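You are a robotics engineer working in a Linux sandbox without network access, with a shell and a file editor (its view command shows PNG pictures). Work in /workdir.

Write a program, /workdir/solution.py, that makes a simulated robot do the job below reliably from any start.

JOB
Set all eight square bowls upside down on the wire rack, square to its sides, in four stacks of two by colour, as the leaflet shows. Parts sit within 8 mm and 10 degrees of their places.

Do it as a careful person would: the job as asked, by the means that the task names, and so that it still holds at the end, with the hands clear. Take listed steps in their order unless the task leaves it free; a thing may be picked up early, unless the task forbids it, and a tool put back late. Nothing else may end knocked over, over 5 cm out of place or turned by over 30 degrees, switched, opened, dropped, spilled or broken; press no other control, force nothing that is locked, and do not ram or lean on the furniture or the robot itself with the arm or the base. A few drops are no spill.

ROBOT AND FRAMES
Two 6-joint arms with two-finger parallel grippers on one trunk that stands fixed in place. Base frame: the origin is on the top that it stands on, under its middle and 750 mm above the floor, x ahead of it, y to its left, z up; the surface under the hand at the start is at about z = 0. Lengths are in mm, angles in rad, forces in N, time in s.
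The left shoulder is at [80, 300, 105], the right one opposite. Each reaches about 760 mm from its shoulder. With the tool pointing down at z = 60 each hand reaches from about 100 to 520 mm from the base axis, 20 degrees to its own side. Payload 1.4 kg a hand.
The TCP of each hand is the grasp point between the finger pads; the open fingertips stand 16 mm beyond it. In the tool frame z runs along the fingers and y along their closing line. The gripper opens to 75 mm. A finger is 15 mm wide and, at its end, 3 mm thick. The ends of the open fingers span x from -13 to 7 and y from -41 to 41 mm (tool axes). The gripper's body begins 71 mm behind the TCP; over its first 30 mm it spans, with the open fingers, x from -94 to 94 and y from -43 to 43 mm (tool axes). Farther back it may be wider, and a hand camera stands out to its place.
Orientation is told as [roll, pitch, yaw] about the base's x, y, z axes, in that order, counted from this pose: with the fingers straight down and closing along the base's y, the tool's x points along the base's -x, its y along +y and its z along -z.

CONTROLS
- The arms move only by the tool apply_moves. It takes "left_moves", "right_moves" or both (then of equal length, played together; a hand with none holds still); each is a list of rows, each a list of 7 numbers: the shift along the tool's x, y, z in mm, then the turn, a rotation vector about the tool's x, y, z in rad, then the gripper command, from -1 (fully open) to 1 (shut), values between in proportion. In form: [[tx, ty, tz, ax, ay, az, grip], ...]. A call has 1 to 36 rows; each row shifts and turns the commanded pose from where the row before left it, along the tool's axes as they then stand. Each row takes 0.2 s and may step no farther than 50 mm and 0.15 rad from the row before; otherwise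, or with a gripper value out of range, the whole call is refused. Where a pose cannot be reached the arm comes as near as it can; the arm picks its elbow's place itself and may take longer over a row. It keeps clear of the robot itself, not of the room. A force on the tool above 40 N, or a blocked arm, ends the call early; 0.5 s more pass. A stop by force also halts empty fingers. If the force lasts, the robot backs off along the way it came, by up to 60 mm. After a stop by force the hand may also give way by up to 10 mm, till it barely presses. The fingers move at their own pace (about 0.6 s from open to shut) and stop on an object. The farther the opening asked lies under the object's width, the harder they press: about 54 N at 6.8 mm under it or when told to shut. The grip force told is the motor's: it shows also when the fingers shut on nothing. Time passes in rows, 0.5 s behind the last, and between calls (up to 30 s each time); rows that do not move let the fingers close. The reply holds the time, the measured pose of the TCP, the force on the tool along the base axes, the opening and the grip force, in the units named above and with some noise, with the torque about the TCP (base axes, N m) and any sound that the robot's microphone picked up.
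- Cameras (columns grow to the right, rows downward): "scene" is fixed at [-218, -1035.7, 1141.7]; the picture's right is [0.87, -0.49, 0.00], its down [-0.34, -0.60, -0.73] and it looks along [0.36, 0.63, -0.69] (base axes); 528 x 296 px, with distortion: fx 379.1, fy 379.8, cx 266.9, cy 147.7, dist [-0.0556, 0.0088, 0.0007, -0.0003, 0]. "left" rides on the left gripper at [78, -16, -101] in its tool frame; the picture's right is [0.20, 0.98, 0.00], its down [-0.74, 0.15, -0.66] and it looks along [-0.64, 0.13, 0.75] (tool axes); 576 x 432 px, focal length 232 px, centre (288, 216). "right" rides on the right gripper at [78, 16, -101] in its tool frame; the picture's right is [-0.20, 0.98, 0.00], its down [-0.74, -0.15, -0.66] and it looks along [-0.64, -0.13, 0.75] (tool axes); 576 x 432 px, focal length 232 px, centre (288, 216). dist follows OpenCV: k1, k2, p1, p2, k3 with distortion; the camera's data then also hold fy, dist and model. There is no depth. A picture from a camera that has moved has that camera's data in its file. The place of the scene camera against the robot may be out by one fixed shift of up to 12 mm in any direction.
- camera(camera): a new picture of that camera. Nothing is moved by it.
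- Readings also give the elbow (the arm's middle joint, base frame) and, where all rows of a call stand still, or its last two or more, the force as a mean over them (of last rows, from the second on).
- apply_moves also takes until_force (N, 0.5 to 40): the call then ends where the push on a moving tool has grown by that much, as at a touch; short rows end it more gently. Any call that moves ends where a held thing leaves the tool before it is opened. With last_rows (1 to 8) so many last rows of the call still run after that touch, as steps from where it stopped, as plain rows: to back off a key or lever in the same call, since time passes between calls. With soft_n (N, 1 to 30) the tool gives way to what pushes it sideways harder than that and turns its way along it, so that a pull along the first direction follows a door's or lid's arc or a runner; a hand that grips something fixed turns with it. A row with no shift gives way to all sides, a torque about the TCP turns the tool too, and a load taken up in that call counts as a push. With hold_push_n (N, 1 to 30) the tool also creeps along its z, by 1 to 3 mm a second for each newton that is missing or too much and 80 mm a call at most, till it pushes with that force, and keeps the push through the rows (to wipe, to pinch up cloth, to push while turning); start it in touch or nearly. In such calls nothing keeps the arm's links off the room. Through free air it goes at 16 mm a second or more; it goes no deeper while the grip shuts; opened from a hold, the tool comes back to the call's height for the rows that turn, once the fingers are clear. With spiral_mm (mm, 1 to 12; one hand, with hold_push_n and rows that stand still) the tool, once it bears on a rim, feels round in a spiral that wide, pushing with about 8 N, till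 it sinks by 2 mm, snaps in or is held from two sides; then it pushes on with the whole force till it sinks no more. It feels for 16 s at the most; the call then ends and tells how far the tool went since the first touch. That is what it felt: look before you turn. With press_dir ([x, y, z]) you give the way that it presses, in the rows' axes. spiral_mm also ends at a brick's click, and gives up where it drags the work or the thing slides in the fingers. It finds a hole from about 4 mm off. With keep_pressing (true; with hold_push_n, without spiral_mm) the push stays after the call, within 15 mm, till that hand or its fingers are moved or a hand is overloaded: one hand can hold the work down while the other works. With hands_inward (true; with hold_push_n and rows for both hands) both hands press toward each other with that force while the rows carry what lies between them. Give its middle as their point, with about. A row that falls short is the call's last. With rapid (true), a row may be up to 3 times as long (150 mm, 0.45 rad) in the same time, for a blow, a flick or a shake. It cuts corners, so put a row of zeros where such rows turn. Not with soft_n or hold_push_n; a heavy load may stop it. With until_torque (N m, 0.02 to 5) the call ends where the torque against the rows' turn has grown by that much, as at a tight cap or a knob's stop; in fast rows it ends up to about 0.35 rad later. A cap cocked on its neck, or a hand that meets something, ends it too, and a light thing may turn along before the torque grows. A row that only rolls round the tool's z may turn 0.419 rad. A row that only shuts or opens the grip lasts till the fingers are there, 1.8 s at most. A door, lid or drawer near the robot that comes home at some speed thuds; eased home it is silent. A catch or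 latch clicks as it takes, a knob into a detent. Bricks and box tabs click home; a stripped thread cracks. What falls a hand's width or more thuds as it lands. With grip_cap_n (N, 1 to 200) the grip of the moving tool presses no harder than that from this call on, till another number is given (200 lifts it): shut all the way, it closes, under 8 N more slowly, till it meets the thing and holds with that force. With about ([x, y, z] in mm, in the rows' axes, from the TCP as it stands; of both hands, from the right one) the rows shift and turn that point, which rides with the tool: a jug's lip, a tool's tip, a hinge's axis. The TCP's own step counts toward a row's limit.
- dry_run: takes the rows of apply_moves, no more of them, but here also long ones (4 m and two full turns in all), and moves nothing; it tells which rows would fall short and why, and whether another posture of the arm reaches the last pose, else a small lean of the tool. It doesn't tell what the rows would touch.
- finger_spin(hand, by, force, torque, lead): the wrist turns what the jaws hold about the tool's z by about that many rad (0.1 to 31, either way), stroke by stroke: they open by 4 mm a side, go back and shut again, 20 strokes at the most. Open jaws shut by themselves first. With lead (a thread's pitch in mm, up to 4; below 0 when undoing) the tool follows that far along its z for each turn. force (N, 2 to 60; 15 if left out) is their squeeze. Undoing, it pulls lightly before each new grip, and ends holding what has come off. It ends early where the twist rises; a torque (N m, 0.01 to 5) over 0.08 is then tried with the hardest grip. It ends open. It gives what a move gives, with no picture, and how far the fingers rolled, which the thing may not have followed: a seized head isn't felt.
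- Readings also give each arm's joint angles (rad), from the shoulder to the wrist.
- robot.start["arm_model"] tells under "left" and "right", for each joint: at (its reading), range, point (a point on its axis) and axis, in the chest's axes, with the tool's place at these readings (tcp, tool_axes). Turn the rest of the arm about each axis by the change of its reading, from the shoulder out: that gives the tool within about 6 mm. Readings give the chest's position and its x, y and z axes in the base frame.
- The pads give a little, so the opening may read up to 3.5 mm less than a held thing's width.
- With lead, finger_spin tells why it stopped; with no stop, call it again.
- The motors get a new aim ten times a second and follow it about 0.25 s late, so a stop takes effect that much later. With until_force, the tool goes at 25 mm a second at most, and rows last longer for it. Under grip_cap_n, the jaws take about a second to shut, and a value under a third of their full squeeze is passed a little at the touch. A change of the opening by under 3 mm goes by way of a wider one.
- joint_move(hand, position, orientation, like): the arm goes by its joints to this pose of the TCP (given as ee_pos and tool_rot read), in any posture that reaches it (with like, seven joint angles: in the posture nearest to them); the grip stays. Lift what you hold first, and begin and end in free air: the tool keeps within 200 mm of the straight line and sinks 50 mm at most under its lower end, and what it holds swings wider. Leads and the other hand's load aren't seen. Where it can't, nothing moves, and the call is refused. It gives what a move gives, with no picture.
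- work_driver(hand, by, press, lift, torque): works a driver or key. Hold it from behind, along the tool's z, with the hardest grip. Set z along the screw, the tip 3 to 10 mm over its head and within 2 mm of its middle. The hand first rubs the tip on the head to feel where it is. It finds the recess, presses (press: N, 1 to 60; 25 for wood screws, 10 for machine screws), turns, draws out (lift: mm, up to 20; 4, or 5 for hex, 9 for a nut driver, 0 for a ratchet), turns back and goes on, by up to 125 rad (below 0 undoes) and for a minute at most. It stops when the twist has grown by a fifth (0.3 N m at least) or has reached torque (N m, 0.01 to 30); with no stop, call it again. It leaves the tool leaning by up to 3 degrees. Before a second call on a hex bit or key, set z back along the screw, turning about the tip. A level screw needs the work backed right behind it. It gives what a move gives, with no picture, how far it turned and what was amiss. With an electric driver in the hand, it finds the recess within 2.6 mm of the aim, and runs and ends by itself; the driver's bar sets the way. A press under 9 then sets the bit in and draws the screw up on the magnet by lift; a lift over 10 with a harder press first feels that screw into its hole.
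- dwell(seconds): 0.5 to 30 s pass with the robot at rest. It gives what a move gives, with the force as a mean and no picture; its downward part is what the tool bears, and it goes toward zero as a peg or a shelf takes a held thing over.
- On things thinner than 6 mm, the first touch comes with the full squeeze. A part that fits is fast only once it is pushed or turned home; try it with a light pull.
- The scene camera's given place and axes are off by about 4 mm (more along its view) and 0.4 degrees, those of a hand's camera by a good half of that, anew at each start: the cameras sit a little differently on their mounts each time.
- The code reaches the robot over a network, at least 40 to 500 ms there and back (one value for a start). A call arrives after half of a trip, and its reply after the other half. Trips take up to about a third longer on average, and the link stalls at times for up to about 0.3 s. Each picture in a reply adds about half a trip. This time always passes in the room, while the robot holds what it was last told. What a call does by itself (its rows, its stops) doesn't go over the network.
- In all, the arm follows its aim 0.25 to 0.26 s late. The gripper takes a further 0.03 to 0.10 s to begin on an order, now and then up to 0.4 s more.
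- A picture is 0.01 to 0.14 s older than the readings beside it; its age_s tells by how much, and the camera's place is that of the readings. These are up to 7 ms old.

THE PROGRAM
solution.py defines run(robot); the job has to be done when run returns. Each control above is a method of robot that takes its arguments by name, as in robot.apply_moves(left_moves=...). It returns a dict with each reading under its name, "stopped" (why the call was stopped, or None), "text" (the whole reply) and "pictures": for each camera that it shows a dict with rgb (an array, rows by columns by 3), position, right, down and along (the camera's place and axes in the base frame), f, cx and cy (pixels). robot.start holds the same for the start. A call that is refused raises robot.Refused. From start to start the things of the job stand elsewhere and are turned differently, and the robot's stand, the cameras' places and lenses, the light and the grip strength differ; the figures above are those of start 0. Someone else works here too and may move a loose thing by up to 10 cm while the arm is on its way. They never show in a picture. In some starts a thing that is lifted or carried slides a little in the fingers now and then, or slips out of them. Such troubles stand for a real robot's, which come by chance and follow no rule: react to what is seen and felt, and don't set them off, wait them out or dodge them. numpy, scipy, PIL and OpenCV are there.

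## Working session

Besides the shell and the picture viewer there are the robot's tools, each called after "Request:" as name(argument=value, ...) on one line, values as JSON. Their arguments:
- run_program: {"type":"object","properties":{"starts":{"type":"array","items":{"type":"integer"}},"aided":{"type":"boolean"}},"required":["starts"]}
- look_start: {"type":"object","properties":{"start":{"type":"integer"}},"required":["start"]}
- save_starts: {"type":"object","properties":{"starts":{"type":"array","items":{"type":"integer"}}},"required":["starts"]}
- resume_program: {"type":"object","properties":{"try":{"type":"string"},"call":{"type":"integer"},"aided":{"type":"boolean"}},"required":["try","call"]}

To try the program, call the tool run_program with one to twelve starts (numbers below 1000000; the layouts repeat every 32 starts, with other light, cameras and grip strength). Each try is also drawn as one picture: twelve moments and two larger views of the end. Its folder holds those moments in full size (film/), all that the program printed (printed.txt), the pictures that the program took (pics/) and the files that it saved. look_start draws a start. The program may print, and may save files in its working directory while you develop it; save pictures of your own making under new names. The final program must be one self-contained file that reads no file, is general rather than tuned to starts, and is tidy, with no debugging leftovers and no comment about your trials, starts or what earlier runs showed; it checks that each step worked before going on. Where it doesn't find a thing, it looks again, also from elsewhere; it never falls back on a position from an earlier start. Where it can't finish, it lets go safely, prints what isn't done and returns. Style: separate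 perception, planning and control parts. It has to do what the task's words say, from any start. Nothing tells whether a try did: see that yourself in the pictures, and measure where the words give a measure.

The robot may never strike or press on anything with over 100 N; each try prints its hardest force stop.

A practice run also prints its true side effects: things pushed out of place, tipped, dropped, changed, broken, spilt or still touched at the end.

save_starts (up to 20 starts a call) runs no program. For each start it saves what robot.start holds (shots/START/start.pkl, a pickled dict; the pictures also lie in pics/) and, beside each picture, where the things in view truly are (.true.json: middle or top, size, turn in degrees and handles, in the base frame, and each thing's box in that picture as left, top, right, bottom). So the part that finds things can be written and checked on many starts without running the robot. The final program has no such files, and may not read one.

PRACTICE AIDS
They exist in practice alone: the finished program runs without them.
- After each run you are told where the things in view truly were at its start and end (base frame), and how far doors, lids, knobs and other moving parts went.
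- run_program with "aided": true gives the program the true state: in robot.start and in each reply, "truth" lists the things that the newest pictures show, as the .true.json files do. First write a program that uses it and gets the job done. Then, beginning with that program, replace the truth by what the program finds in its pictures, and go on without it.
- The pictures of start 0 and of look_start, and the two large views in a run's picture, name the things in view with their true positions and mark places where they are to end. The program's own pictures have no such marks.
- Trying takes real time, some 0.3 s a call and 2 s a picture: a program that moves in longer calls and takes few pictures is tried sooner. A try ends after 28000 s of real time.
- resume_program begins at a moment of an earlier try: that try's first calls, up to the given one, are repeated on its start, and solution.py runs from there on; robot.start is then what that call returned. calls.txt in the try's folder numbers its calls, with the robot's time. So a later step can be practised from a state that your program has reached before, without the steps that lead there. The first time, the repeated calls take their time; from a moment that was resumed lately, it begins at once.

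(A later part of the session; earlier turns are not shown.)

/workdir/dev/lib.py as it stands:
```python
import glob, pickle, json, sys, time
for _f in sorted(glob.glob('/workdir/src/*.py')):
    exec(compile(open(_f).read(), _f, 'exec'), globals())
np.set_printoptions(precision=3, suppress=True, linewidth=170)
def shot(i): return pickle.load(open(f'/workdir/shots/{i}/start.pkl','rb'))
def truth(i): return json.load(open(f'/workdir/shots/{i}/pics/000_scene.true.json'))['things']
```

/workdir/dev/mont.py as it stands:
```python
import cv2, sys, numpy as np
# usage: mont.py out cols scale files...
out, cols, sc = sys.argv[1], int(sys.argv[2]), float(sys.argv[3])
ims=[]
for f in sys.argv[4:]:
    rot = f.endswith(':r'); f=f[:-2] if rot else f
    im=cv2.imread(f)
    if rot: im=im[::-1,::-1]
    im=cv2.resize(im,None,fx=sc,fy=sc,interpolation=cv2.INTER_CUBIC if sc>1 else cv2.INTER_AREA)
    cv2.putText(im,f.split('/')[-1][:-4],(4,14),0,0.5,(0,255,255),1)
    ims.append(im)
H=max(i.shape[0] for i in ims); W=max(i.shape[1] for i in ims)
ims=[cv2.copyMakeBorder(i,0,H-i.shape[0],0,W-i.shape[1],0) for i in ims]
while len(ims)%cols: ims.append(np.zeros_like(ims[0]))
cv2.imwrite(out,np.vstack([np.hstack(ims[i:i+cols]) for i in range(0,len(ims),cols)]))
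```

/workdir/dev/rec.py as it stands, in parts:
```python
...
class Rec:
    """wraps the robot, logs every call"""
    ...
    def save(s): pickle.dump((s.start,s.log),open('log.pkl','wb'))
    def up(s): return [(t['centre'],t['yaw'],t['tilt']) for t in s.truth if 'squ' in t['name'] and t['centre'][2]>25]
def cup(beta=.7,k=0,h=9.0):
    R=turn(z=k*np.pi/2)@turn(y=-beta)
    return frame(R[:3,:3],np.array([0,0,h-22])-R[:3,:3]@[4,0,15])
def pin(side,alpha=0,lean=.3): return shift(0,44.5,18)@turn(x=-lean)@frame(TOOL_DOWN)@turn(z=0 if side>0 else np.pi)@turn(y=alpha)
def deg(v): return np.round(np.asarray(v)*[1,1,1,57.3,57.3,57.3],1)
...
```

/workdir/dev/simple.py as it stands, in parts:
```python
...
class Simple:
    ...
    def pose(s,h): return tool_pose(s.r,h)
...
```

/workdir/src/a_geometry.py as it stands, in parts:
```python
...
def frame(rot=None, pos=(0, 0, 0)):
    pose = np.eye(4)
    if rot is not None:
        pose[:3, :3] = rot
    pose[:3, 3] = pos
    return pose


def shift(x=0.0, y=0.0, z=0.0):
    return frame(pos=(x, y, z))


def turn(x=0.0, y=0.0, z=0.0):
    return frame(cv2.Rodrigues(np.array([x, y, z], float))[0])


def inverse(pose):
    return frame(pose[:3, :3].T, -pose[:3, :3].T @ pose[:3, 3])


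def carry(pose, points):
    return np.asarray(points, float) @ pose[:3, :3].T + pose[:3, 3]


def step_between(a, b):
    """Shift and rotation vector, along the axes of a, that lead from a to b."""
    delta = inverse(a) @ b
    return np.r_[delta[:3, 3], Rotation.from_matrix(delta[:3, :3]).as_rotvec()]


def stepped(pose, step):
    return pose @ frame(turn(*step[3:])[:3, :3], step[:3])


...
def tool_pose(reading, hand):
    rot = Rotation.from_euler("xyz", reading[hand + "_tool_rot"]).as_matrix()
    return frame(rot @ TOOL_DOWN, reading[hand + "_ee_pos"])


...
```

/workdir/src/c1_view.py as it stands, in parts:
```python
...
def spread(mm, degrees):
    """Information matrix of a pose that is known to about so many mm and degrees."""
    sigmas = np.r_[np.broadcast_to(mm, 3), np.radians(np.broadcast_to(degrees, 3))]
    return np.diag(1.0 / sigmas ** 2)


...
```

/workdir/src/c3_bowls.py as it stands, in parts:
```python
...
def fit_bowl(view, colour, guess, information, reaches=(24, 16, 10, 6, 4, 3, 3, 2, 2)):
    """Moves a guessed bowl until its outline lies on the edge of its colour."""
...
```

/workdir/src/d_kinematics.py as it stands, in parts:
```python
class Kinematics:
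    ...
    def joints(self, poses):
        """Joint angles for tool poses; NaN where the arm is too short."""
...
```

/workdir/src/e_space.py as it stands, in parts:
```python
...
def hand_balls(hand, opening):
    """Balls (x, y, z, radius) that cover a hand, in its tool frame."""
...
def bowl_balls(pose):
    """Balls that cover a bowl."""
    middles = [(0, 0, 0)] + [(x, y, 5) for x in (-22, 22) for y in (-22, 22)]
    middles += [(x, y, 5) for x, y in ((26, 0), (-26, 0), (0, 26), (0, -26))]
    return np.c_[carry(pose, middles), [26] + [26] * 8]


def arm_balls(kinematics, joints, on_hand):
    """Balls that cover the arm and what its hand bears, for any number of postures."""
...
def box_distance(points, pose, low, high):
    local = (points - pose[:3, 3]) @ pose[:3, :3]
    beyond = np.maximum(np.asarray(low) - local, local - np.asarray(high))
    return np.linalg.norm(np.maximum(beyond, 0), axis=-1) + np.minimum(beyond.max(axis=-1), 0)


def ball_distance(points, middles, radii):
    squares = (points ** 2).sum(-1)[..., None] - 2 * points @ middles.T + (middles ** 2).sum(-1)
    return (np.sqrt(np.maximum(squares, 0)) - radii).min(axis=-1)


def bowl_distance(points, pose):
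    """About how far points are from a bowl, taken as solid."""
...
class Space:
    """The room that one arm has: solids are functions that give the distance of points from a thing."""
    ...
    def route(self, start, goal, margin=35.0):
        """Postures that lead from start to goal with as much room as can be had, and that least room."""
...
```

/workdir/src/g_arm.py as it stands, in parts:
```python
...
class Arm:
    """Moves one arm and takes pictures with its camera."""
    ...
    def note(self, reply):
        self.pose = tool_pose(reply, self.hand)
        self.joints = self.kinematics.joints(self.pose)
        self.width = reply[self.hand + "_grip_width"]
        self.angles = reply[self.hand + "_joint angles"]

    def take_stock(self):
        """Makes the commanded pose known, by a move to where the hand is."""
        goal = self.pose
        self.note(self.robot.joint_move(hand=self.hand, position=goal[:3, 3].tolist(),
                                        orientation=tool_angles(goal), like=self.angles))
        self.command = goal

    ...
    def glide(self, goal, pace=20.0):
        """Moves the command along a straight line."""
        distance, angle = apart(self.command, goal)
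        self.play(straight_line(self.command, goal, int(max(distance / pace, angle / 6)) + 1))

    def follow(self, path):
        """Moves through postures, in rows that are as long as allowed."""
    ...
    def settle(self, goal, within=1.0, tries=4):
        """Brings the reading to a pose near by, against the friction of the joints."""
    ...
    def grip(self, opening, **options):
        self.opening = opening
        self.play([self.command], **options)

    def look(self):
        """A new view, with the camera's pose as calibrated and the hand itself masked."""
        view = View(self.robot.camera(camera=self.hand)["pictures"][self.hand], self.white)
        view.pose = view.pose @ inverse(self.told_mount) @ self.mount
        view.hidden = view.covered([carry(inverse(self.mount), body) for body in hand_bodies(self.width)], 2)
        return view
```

View /tmp/a.png

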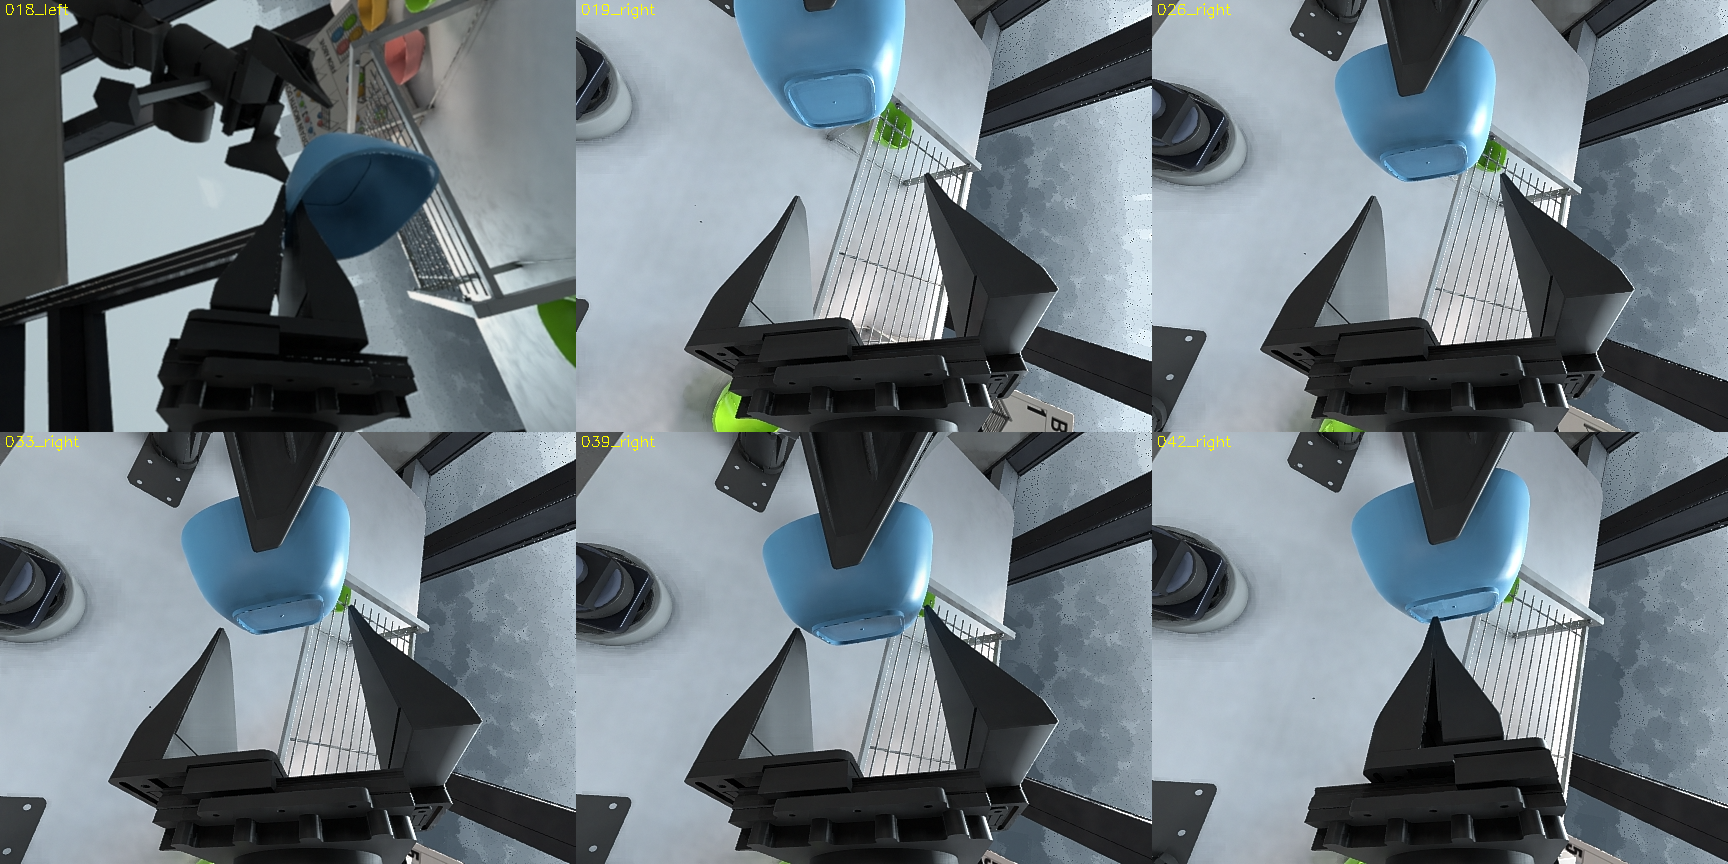

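View /workdir/runs/010_start0/film.png

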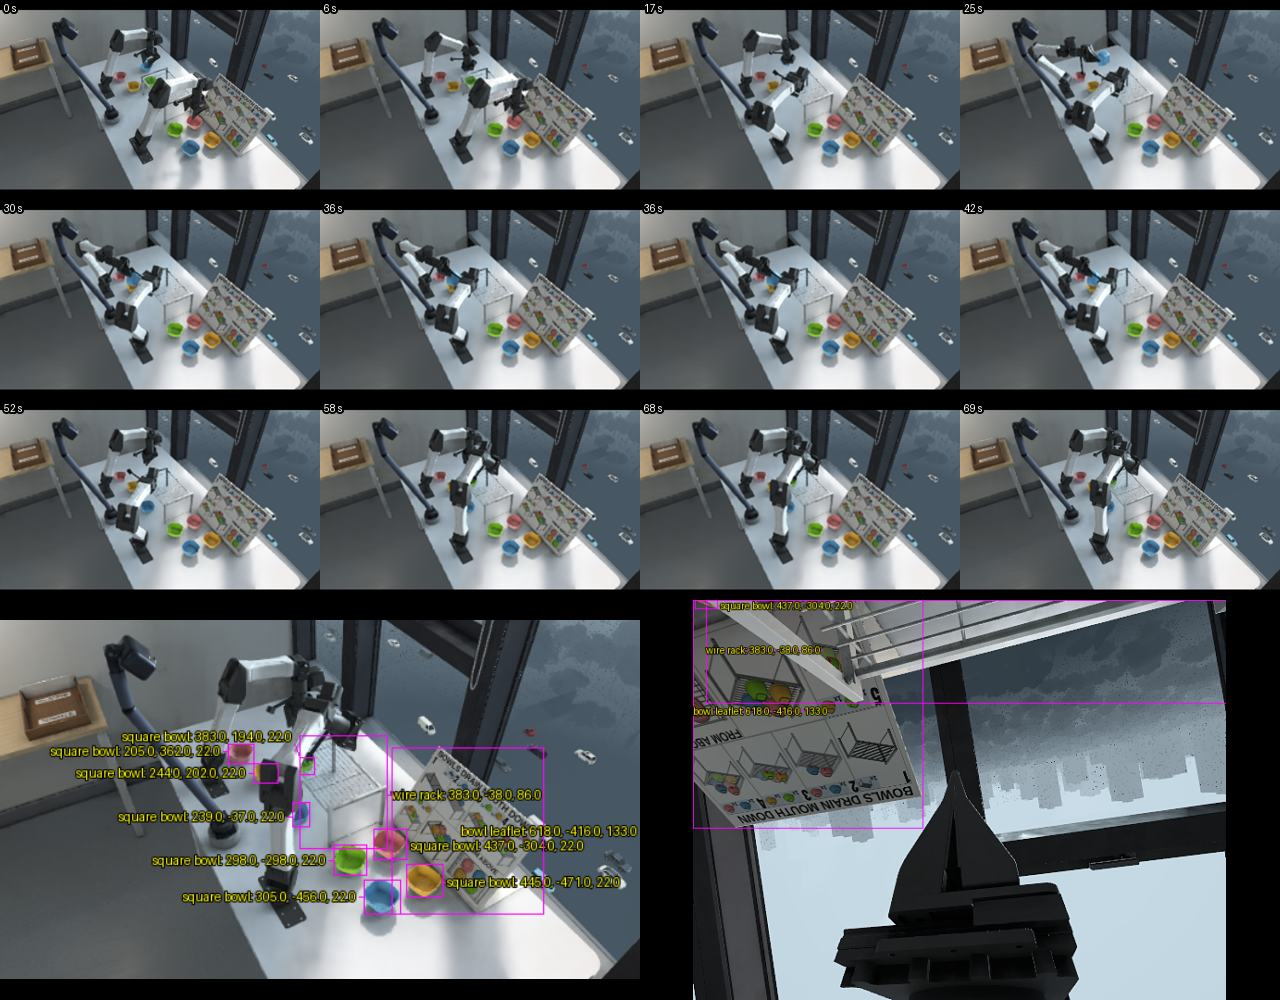

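```bash
cd /workdir && sed -n '30,45p' runs/010_start0/calls.txt | cut -c1-150; cat >> dev/rec.py <<'EOF'
def resume(robot,run,n):
    """Rec that looks like the earlier run after n calls"""
    start,log=pickle.load(open(f'/workdir/runs/{run}/log.pkl','rb'))
    R=Rec(robot); R.start=start; R.log=log[:n]; return R
def restore(R,arm):
    h=arm.hand
    for name,k,r in R.log:
        if name=='joint_move' and k['hand']==h: arm.command=frame(Rotation.from_euler('xyz',k['orientation']).as_matrix()@TOOL_DOWN,k['position'])
        if name=='apply_moves' and h+'_moves' in k:
            for row in k[h+'_moves']: arm.command=stepped(arm.command,np.array(row[:6])); arm.opening=37.5*(1-row[6])
        if name!='camera': arm.note(r); R.last=r
EOF
cat > solution.py <<'EOF'
import sys; sys.path.insert(0,'/workdir/dev')
from rec import *
def run(robot):
    R=resume(robot,'010_start0',33)
    try: go(R)
    finally: R.save()
def go(R):
    A,B=Arm(R,'left'),Arm(R,'right')
    for a in (A,B): restore(R,a)
    def see(a,guess,mm,dg):
        v=a.look(); f=fit_bowl(v,'blue',inverse(v.pose)@guess,spread(mm,dg)); return v.pose@f.pose
    def hh(W): return np.round(carry(inverse(W)@B.pose,[4,0,15])+[0,0,22],1)
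    W=B.pose@inverse(cup(.7,1,1)); W=see(B,W,4,3)
    for h in (12,14,17,0):
        C=cup(.7,1,h)
        B.glide(W@C,3); B.settle(W@C,1,2); W=see(B,W,3,3); print('h',h,'at',hh(W),'w',B.width,R.last['right_contact_force'])
        B.grip(0,grip_cap_n=10); w1=B.width; R.dwell(seconds=2); B.note(R.last); W=see(B,W,3,3); print('  cap10',w1,B.width,R.last['right_grasp_force'],hh(W))
        if B.width>30:
            B.grip(0,grip_cap_n=200); w1=B.width; R.dwell(seconds=2); B.note(R.last); W=see(B,W,3,3); print('  full',w1,B.width,R.last['right_grasp_force'],hh(W))
        B.grip(75); B.glide(W@cup(.7,1,-3)); W=see(B,W,3,3)
EOF
```

```text
30 37.5 s apply_moves
31 38.2 s apply_moves
32 39.1 s apply_moves
33 39.9 s apply_moves
34 39.9 s camera
35 41.7 s apply_moves
36 41.8 s camera
37 42.8 s apply_moves
38 42.8 s camera
39 44.0 s apply_moves
40 44.1 s camera
41 51.5 s apply_moves
42 57.8 s apply_moves
43 57.8 s camera
44 68.4 s dwell
45 68.5 s camera
```

Request:
resume_program(try="010_start0", call=33, aided=true)

```text
start 0: the program ran to its end; ended at 89 s after 49 calls; force stops 0; side effects: blue bowl is still touched; picture: runs/011_start0/film.png
truly, at the start (base frame, mm): square bowl middle [244.0, 202.0, 22.0], turned -108.0 degrees; square bowl middle [445.0, -471.0, 22.0], turned 103.0 degrees; square bowl middle [205.0, 362.0, 22.0], turned -33.0 degrees; square bowl middle [437.0, -304.0, 22.0], turned -163.0 degrees; square bowl middle [383.0, 194.0, 22.0], turned -87.0 degrees; square bowl middle [298.0, -298.0, 22.0], turned -50.0 degrees; square bowl middle [447.0, 382.0, 22.0], turned -51.0 degrees; square bowl middle [305.0, -456.0, 22.0], turned -166.0 degrees; bowl leaflet middle [618.0, -416.0, 133.0], turned -90.0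 degrees; wire rack middle [383.0, -38.0, 86.0], turned -90.0 degrees
truly, at the end (base frame, mm): square bowl middle [244.0, 202.0, 22.0], turned -108.0 degrees; square bowl middle [445.0, -471.0, 22.0], turned 103.0 degrees; square bowl middle [205.0, 362.0, 22.0], turned -33.0 degrees; square bowl middle [437.0, -304.0, 22.0], turned -163.0 degrees; square bowl middle [383.0, 194.0, 22.0], turned -87.0 degrees; square bowl middle [298.0, -298.0, 22.0], turned -50.0 degrees; square bowl middle [191.0, 21.0, 243.0], turned 27.0 degrees; square bowl middle [305.0, -456.0, 22.0], turned -166.0 degrees; wire rack middle [383.0, -38.0, 86.0], turned -90.0 degrees
h 12 at [ 0.7  2.4 13.4] w 75.2 [3.3, -0.1, 4.5]
  cap10 74.1 74.1 6.4 [ 0.6  2.3 13.4]
  full 73.0 73.0 47.9 [ 0.6  2.4 13.7]
h 14 at [ 0.7  1.3 13. ] w 75.0 [1.5, -0.7, 1.3]
  cap10 74.1 74.1 11.0 [ 0.5  1.4 13.1]
  full 73.2 73.2 51.5 [ 0.6  1.4 13.1]
h 17 at [ 0.8 -0.  13.6] w 75.1 [0.3, -4.4, -2.8]
  cap10 74.2 74.2 12.2 [ 0.8  0.1 13.6]
  full 73.5 73.4 52.2 [ 0.8  0.1 13.5]
h 0 at [-0.8  0.6 -1.4] w 75.3 [3.3, -1.6, 2.5]
  cap10 0.0 0.0 21.8 [ 9.3 -3.9 -2.8]
```

```bash
cd /workdir
cat > solution.py <<'EOF'
import sys; sys.path.insert(0,'/workdir/dev')
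from rec import *
def run(robot):
    R=resume(robot,'010_start0',33)
    try: go(R)
    finally: R.save()
def go(R):
    A,B=Arm(R,'left'),Arm(R,'right')
    for a in (A,B): restore(R,a)
    things=truth(0)
    bowls=[shift(*t['centre'])@turn(z=np.radians(t['yaw'])) for t in things[:8]]
    def travel(a,G,held=None,skip=None):
        o=B if a is A else A
        on=hand_balls(a.hand,a.width)
        if held is not None: on=np.vstack([on,bowl_balls(held)])
        m,r=arm_balls(o.kinematics,o.joints,hand_balls(o.hand,o.width))
        sol=[lambda p:ball_distance(p,m,r),lambda p:box_distance(p,shift(383,-38),[-106,-165,0],[106,165,171]),lambda p:np.hypot(p[...,0]-55,p[...,1])-40,lambda p:box_distance(p,shift(618,-416),[-96,-210,0],[96,210,265])]
        sol+=[(lambda p,b=b:bowl_distance(p,b)) for i,b in enumerate(bowls) if i!=skip]
        t=time.process_time(); path,room=Space(a.kinematics,on,sol).route(a.kinematics.joints(a.command),a.kinematics.joints(G))
        print(a.hand,'route',round(room),round(time.process_time()-t,1)); assert room>0; a.follow(path)
    def see(a,guess,mm,dg):
        v=a.look(); f=fit_bowl(v,'blue',inverse(v.pose)@guess,spread(mm,dg)); return v.pose@f.pose
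    def hh(W): return np.round(carry(inverse(W)@B.pose,[4,0,15])+[0,0,22],1),deg(step_between(W@cup(.7,1,13),B.pose))[3:]
    W=B.pose@inverse(cup(.7,1,1)); W=see(B,W,4,3)
    for h in (10.5,11.5,17):
        C=cup(.7,1,h)
        B.glide(W@cup(.7,1,h-3),3); B.settle(W@C,.6,4 if h<15 else 1); W=see(B,W,3,3); print('h',h,'at',hh(W),'w',B.width,R.last['right_contact_force'])
        B.grip(0); w1=B.width; R.dwell(seconds=2); B.note(R.last); W=see(B,W,3,3); print('  full',w1,B.width,R.last['right_grasp_force'],hh(W))
        if h<15: B.grip(75); B.glide(W@cup(.7,1,-3)); W=see(B,W,3,3)
    A.grip(30); W=see(B,W,3,3);  print('A open w',B.width,hh(W))
    A.glide(A.command@shift(z=-50)); W=see(B,W,3,3);  print('A away w',B.width,hh(W))
    inh=inverse(B.pose)@W
    travel(A,tool_pose(R.start,'left'),skip=6)
    T=shift(431,-93,235)@turn(x=np.pi)@turn(z=np.pi/2)
    travel(B,T@inverse(inh),inh,6); W=see(B,B.pose@inh,3,3);  print('hover w',B.width,hh(W),R.up())
    R.dwell(seconds=20); B.note(R.last); W=see(B,B.pose@inh,3,3);  print('w',B.width,hh(W),R.up())
EOF
```

```text
(no output)
```

Request:
resume_program(try="010_start0", call=33, aided=true)

```text
start 0: the program ran to its end; ended at 104 s after 40 calls; force stops 0; side effects: blue bowl is still touched; picture: runs/012_start0/film.png
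truly, at the start (base frame, mm): square bowl middle [244.0, 202.0, 22.0], turned -108.0 degrees; square bowl middle [445.0, -471.0, 22.0], turned 103.0 degrees; square bowl middle [205.0, 362.0, 22.0], turned -33.0 degrees; square bowl middle [437.0, -304.0, 22.0], turned -163.0 degrees; square bowl middle [383.0, 194.0, 22.0], turned -87.0 degrees; square bowl middle [298.0, -298.0, 22.0], turned -50.0 degrees; square bowl middle [447.0, 382.0, 22.0], turned -51.0 degrees; square bowl middle [305.0, -456.0, 22.0], turned -166.0 degrees; bowl leaflet middle [618.0, -416.0, 133.0], turned -90.0 degrees; wire rack middle [383.0, -38.0, 86.0], turned -90.0 degrees
truly, at the end (base frame, mm): square bowl middle [244.0, 202.0, 22.0], turned -108.0 degrees; square bowl middle [445.0, -471.0, 22.0], turned 103.0 degrees; square bowl middle [205.0, 362.0, 22.0], turned -33.0 degrees; square bowl middle [437.0, -304.0, 22.0], turned -163.0 degrees; square bowl middle [383.0, 194.0, 22.0], turned -87.0 degrees; square bowl middle [298.0, -298.0, 22.0], turned -50.0 degrees; square bowl middle [426.0, -88.0, 248.0], turned 90.0 degrees; square bowl middle [305.0, -456.0, 22.0], turned -166.0 degrees; wire rack middle [383.0, -38.0, 86.0], turned -90.0 degrees; bowl leaflet middle [618.0, -416.0, 133.0], turned -90.0 degrees
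h 10.5 at (array([ 0.3,  1.3, 11.5]), array([-0.5, -0.1, -0.2])) w 75.2 [2.2, 0.1, 0.6]
  full 71.9 71.9 54.0 (array([ 0.6,  1.4, 11.3]), array([-1.9, -0.3, -1. ]))
h 11.5 at (array([-0.2,  0.7, 11. ]), array([-1.8, -0.6, -0.1])) w 75.1 [-4.7, -1.7, -4.8]
  full 71.8 71.8 53.4 (array([ 1.2,  0.7, 10.9]), array([-2.5, -0.8, -0.4]))
h 17 at (array([ 1.1, -0.3, 13.2]), array([-1.2, -1.5,  0.5])) w 75.2 [6.2, -0.7, 4.8]
  full 73.5 73.5 49.8 (array([ 1.1, -0.3, 13.2]), array([-2.1, -1.7,  0.1]))
A open w 73.5 (array([ 3.6, -1.6, 10.6]), array([-0.4, -1.5, -1.9]))
A away w 73.5 (array([ 3.5, -1.4, 10.3]), array([ 1.5, -0.8, -0.5]))
left route 26 0.2
right route 33 0.2
hover w 71.7 (array([-1.1,  0.1, 10.9]), array([ 0.5, -0.7, -0.5])) [([427.0, -88.0, 249.0], 89.0, 175)]
w 71.7 (array([-1.5, -0. , 10.5]), array([ 0.7, -0.2, -0.7])) [([426.0, -88.0, 248.0], 90.0, 176)]
```

```bash
cd /workdir && python3 dev/mont.py /tmp/a.png 2 1.4 $(ls runs/012_start0/pics/*.png | tail -5 | head -4 | sed 's/$/:r/')
```

```text
(no output)
```

View /tmp/a.png

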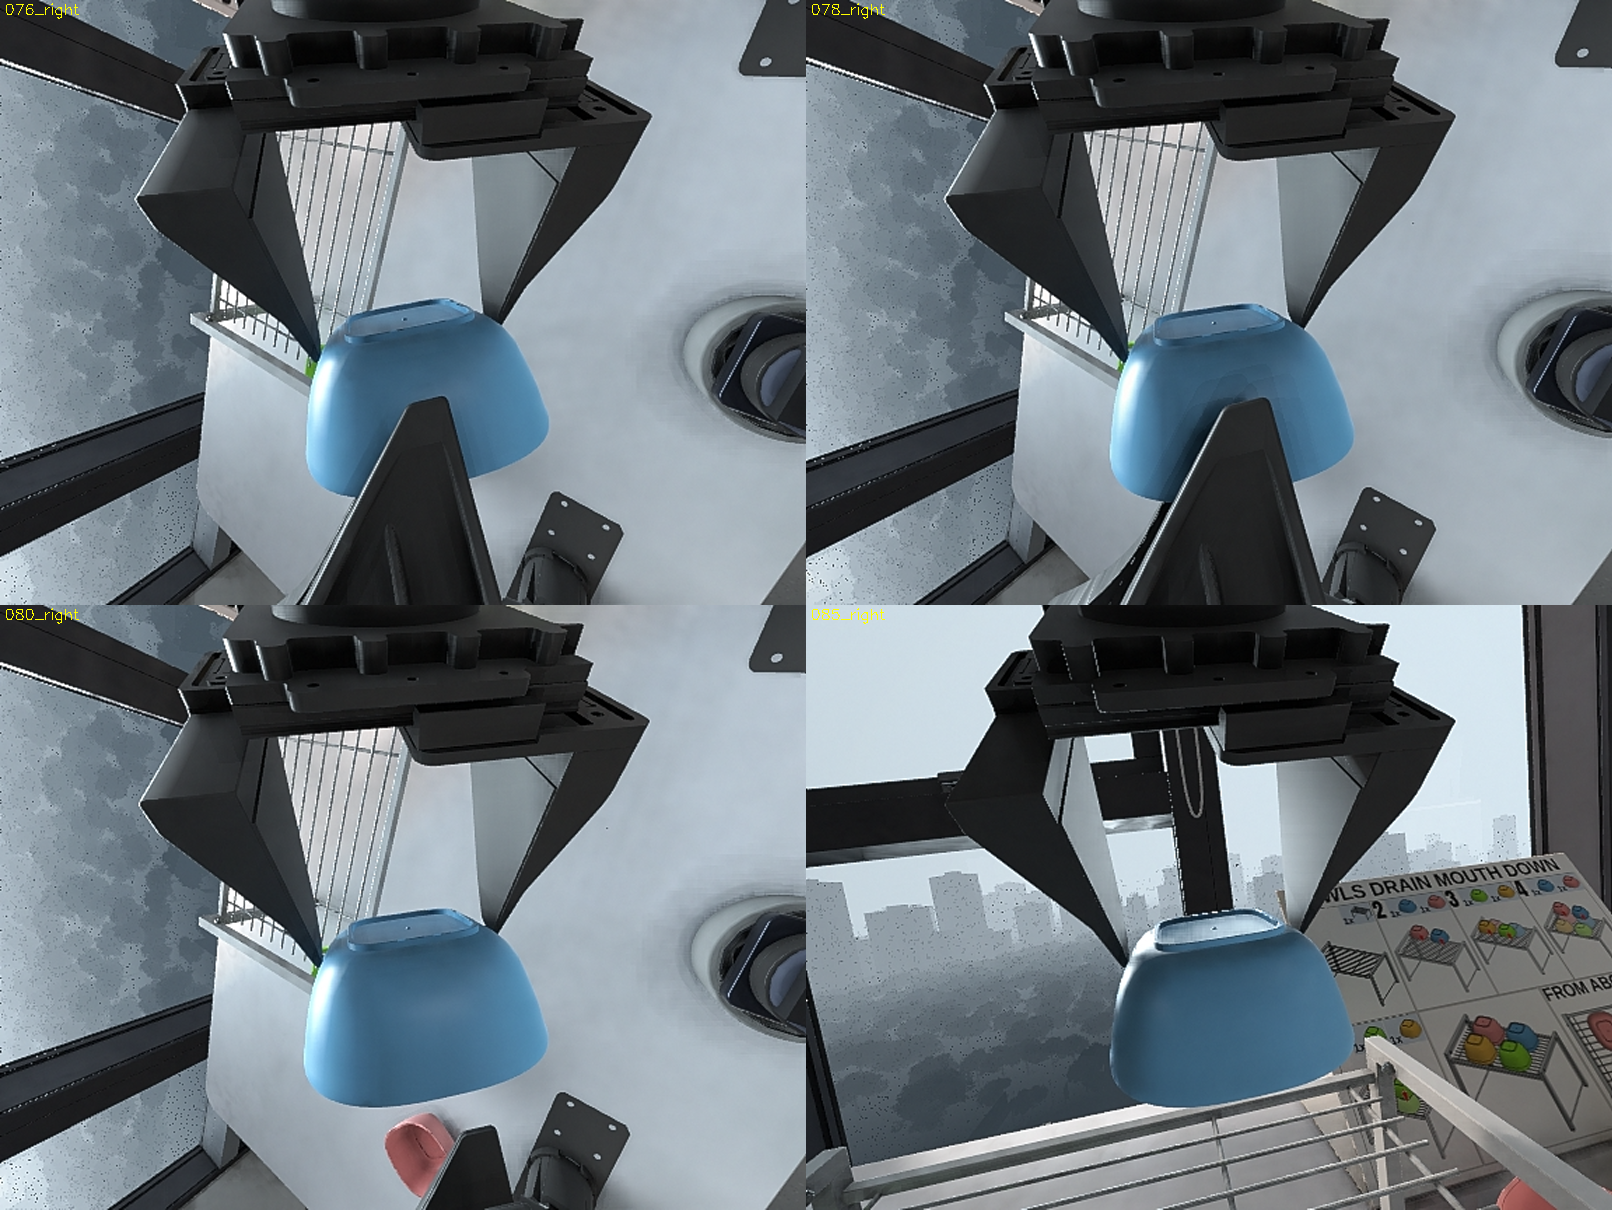

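```bash
cd /workdir
cat > solution.py <<'EOF'
import sys; sys.path.insert(0,'/workdir/dev')
from rec import *
def run(robot):
    R=Rec(robot)
    try: go(R)
    finally: R.save()
def go(R):
    A,B=Arm(R,'left'),Arm(R,'right')
    for a in (A,B): a.take_stock()
    things=truth(0)
    bowls=[shift(*t['centre'])@turn(z=np.radians(t['yaw'])) for t in things[:8]]
    def space(a):
        o=B if a is A else A
        on=hand_balls(a.hand,a.width)
        m,r=arm_balls(o.kinematics,o.joints,hand_balls(o.hand,o.width))
        sol=[lambda p:ball_distance(p,m,r),lambda p:box_distance(p,shift(383,-38),[-106,-165,0],[106,165,171]),lambda p:np.hypot(p[...,0]-55,p[...,1])-40,lambda p:box_distance(p,shift(618,-416),[-96,-210,0],[96,210,265])]
        sol+=[(lambda p,b=b:bowl_distance(p,b)) for i,b in enumerate(bowls)]
        return Space(a.kinematics,on,sol)
    def travel(a,G):
        path,room=space(a).route(a.kinematics.joints(a.command),a.kinematics.joints(G)); assert room>0; a.follow(path)
    rng=np.random.default_rng(0)
    for a,y in ((A,63),(B,-55)):
        poses=[shift(383+dx,-38+y,z)@turn(x=np.pi)@cup(.7,2,12) for dx in (-49,49) for z in (235,190)]
        N=40000; q=rng.uniform(a.kinematics.low+.15,a.kinematics.high-.15,(N*10,6)); q[:,0]=rng.uniform(-1.4,.2,N*10)*(1 if a is A else -1)
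        P=a.kinematics.pose(q); C=P@a.mount; d=np.array([383,-38,150])-C[:,:3,3]; loc=np.einsum('nij,ni->nj',C[:,:3,:3],d)
        ok=(np.linalg.norm(loc,axis=1)<330)&(loc[:,2]>130)&(np.abs(loc[:,0]/loc[:,2])<.25)&(np.abs(loc[:,1]/loc[:,2]+.42)<.15)&(q[:,1]>-.9)&(C[:,2,3]>200)
        i=np.nonzero(ok)[0]; i=i[space(a).room(q[i])>45]; print(len(i))
        i=i[:12]; i=i[np.argsort(q[i,5])]; poses+=list(P[i])
        for G in poses: travel(a,G); a.look()
        travel(a,tool_pose(R.start,a.hand))
    R.camera(camera='scene')
EOF
```

```text
(no output)
```

Request:
run_program(starts=[0], aided=true)

```text
start 0: the program ran to its end; ended at 98 s after 70 calls; force stops 0; side effects: none; picture: runs/013_start0/film.png
truly, at the start (base frame, mm): square bowl middle [244.0, 202.0, 22.0], turned -108.0 degrees; square bowl middle [445.0, -471.0, 22.0], turned 103.0 degrees; square bowl middle [205.0, 362.0, 22.0], turned -33.0 degrees; square bowl middle [437.0, -304.0, 22.0], turned -163.0 degrees; square bowl middle [383.0, 194.0, 22.0], turned -87.0 degrees; square bowl middle [298.0, -298.0, 22.0], turned -50.0 degrees; square bowl middle [447.0, 382.0, 22.0], turned -51.0 degrees; square bowl middle [305.0, -456.0, 22.0], turned -166.0 degrees; bowl leaflet middle [618.0, -416.0, 133.0], turned -90.0 degrees; wire rack middle [383.0, -38.0, 86.0], turned -90.0 degrees
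truly, at the end (base frame, mm): square bowl middle [244.0, 202.0, 22.0], turned -108.0 degrees; square bowl middle [445.0, -471.0, 22.0], turned 103.0 degrees; square bowl middle [205.0, 362.0, 22.0], turned -33.0 degrees; square bowl middle [437.0, -304.0, 22.0], turned -163.0 degrees; square bowl middle [383.0, 194.0, 22.0], turned -87.0 degrees; square bowl middle [298.0, -298.0, 22.0], turned -50.0 degrees; square bowl middle [447.0, 382.0, 22.0], turned -51.0 degrees; square bowl middle [305.0, -456.0, 22.0], turned -166.0 degrees; bowl leaflet middle [618.0, -416.0, 133.0], turned -90.0 degrees; wire rack middle [383.0, -38.0, 86.0], turned -90.0 degrees
73
84
```

```bash
cd /workdir && python3 dev/mont.py /tmp/a.png 4 0.8 $(ls runs/013_start0/pics/*left.png | tail -16 | sed 's/$/:r/')
```

```text
(no output)
```

View /tmp/a.png

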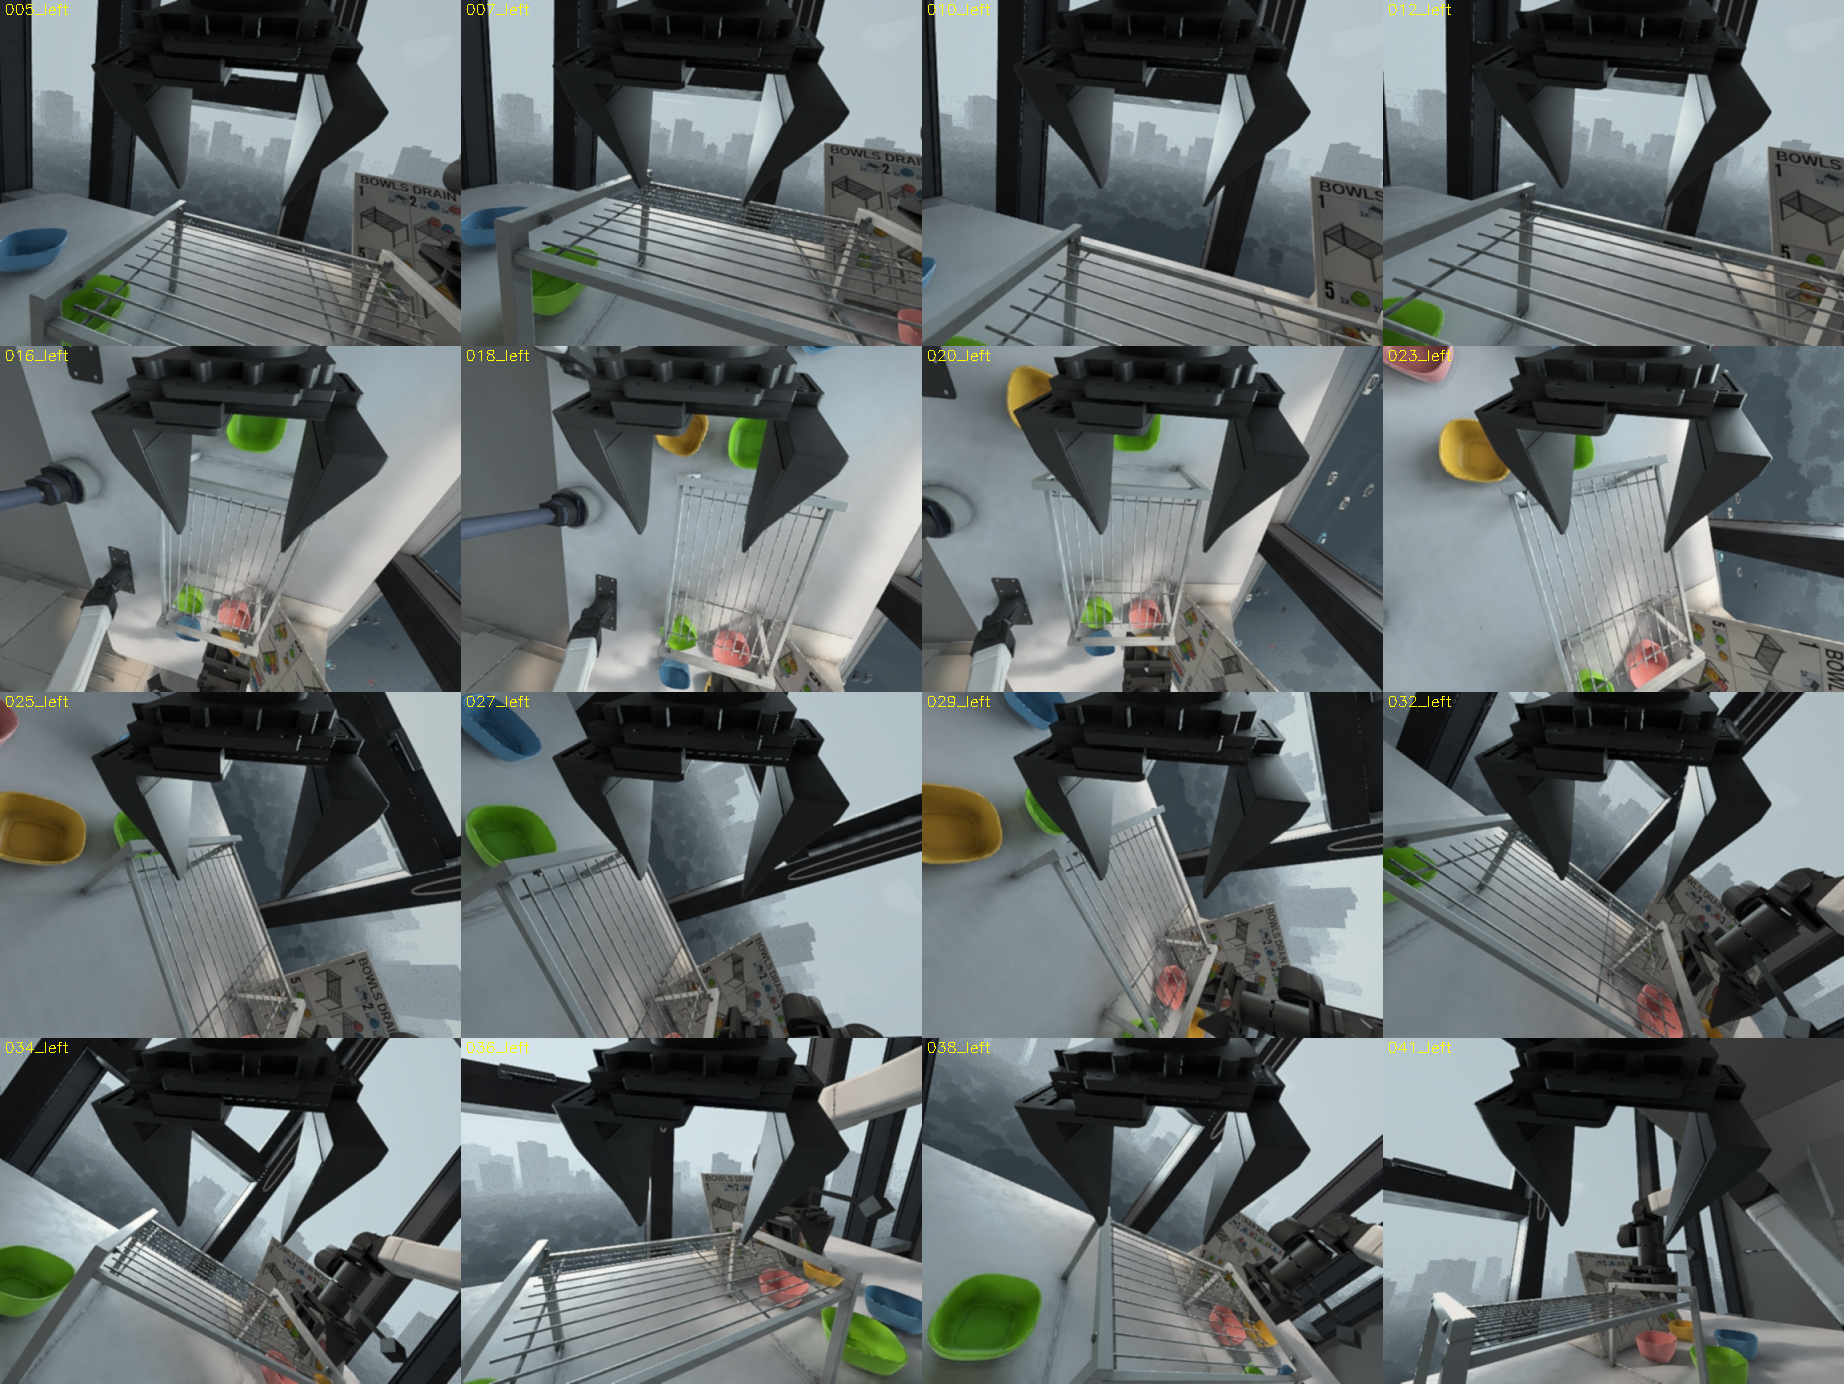

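```bash
cd /workdir && python3 dev/mont.py /tmp/a.png 4 0.8 $(ls runs/013_start0/pics/*right.png | tail -16 | sed 's/$/:r/'); python3 - <<'EOF'
import cv2,glob,numpy as np
f=sorted(glob.glob('/workdir/runs/013_start0/pics/*right.png'))[1:]
ims=[cv2.resize(cv2.imread(f[i])[::-1,::-1][200:],None,fx=3,fy=3,interpolation=cv2.INTER_CUBIC) for i in (1,3)]
cv2.imwrite('/tmp/b.png',np.vstack(ims))
EOF
```

```text
(no output)
```

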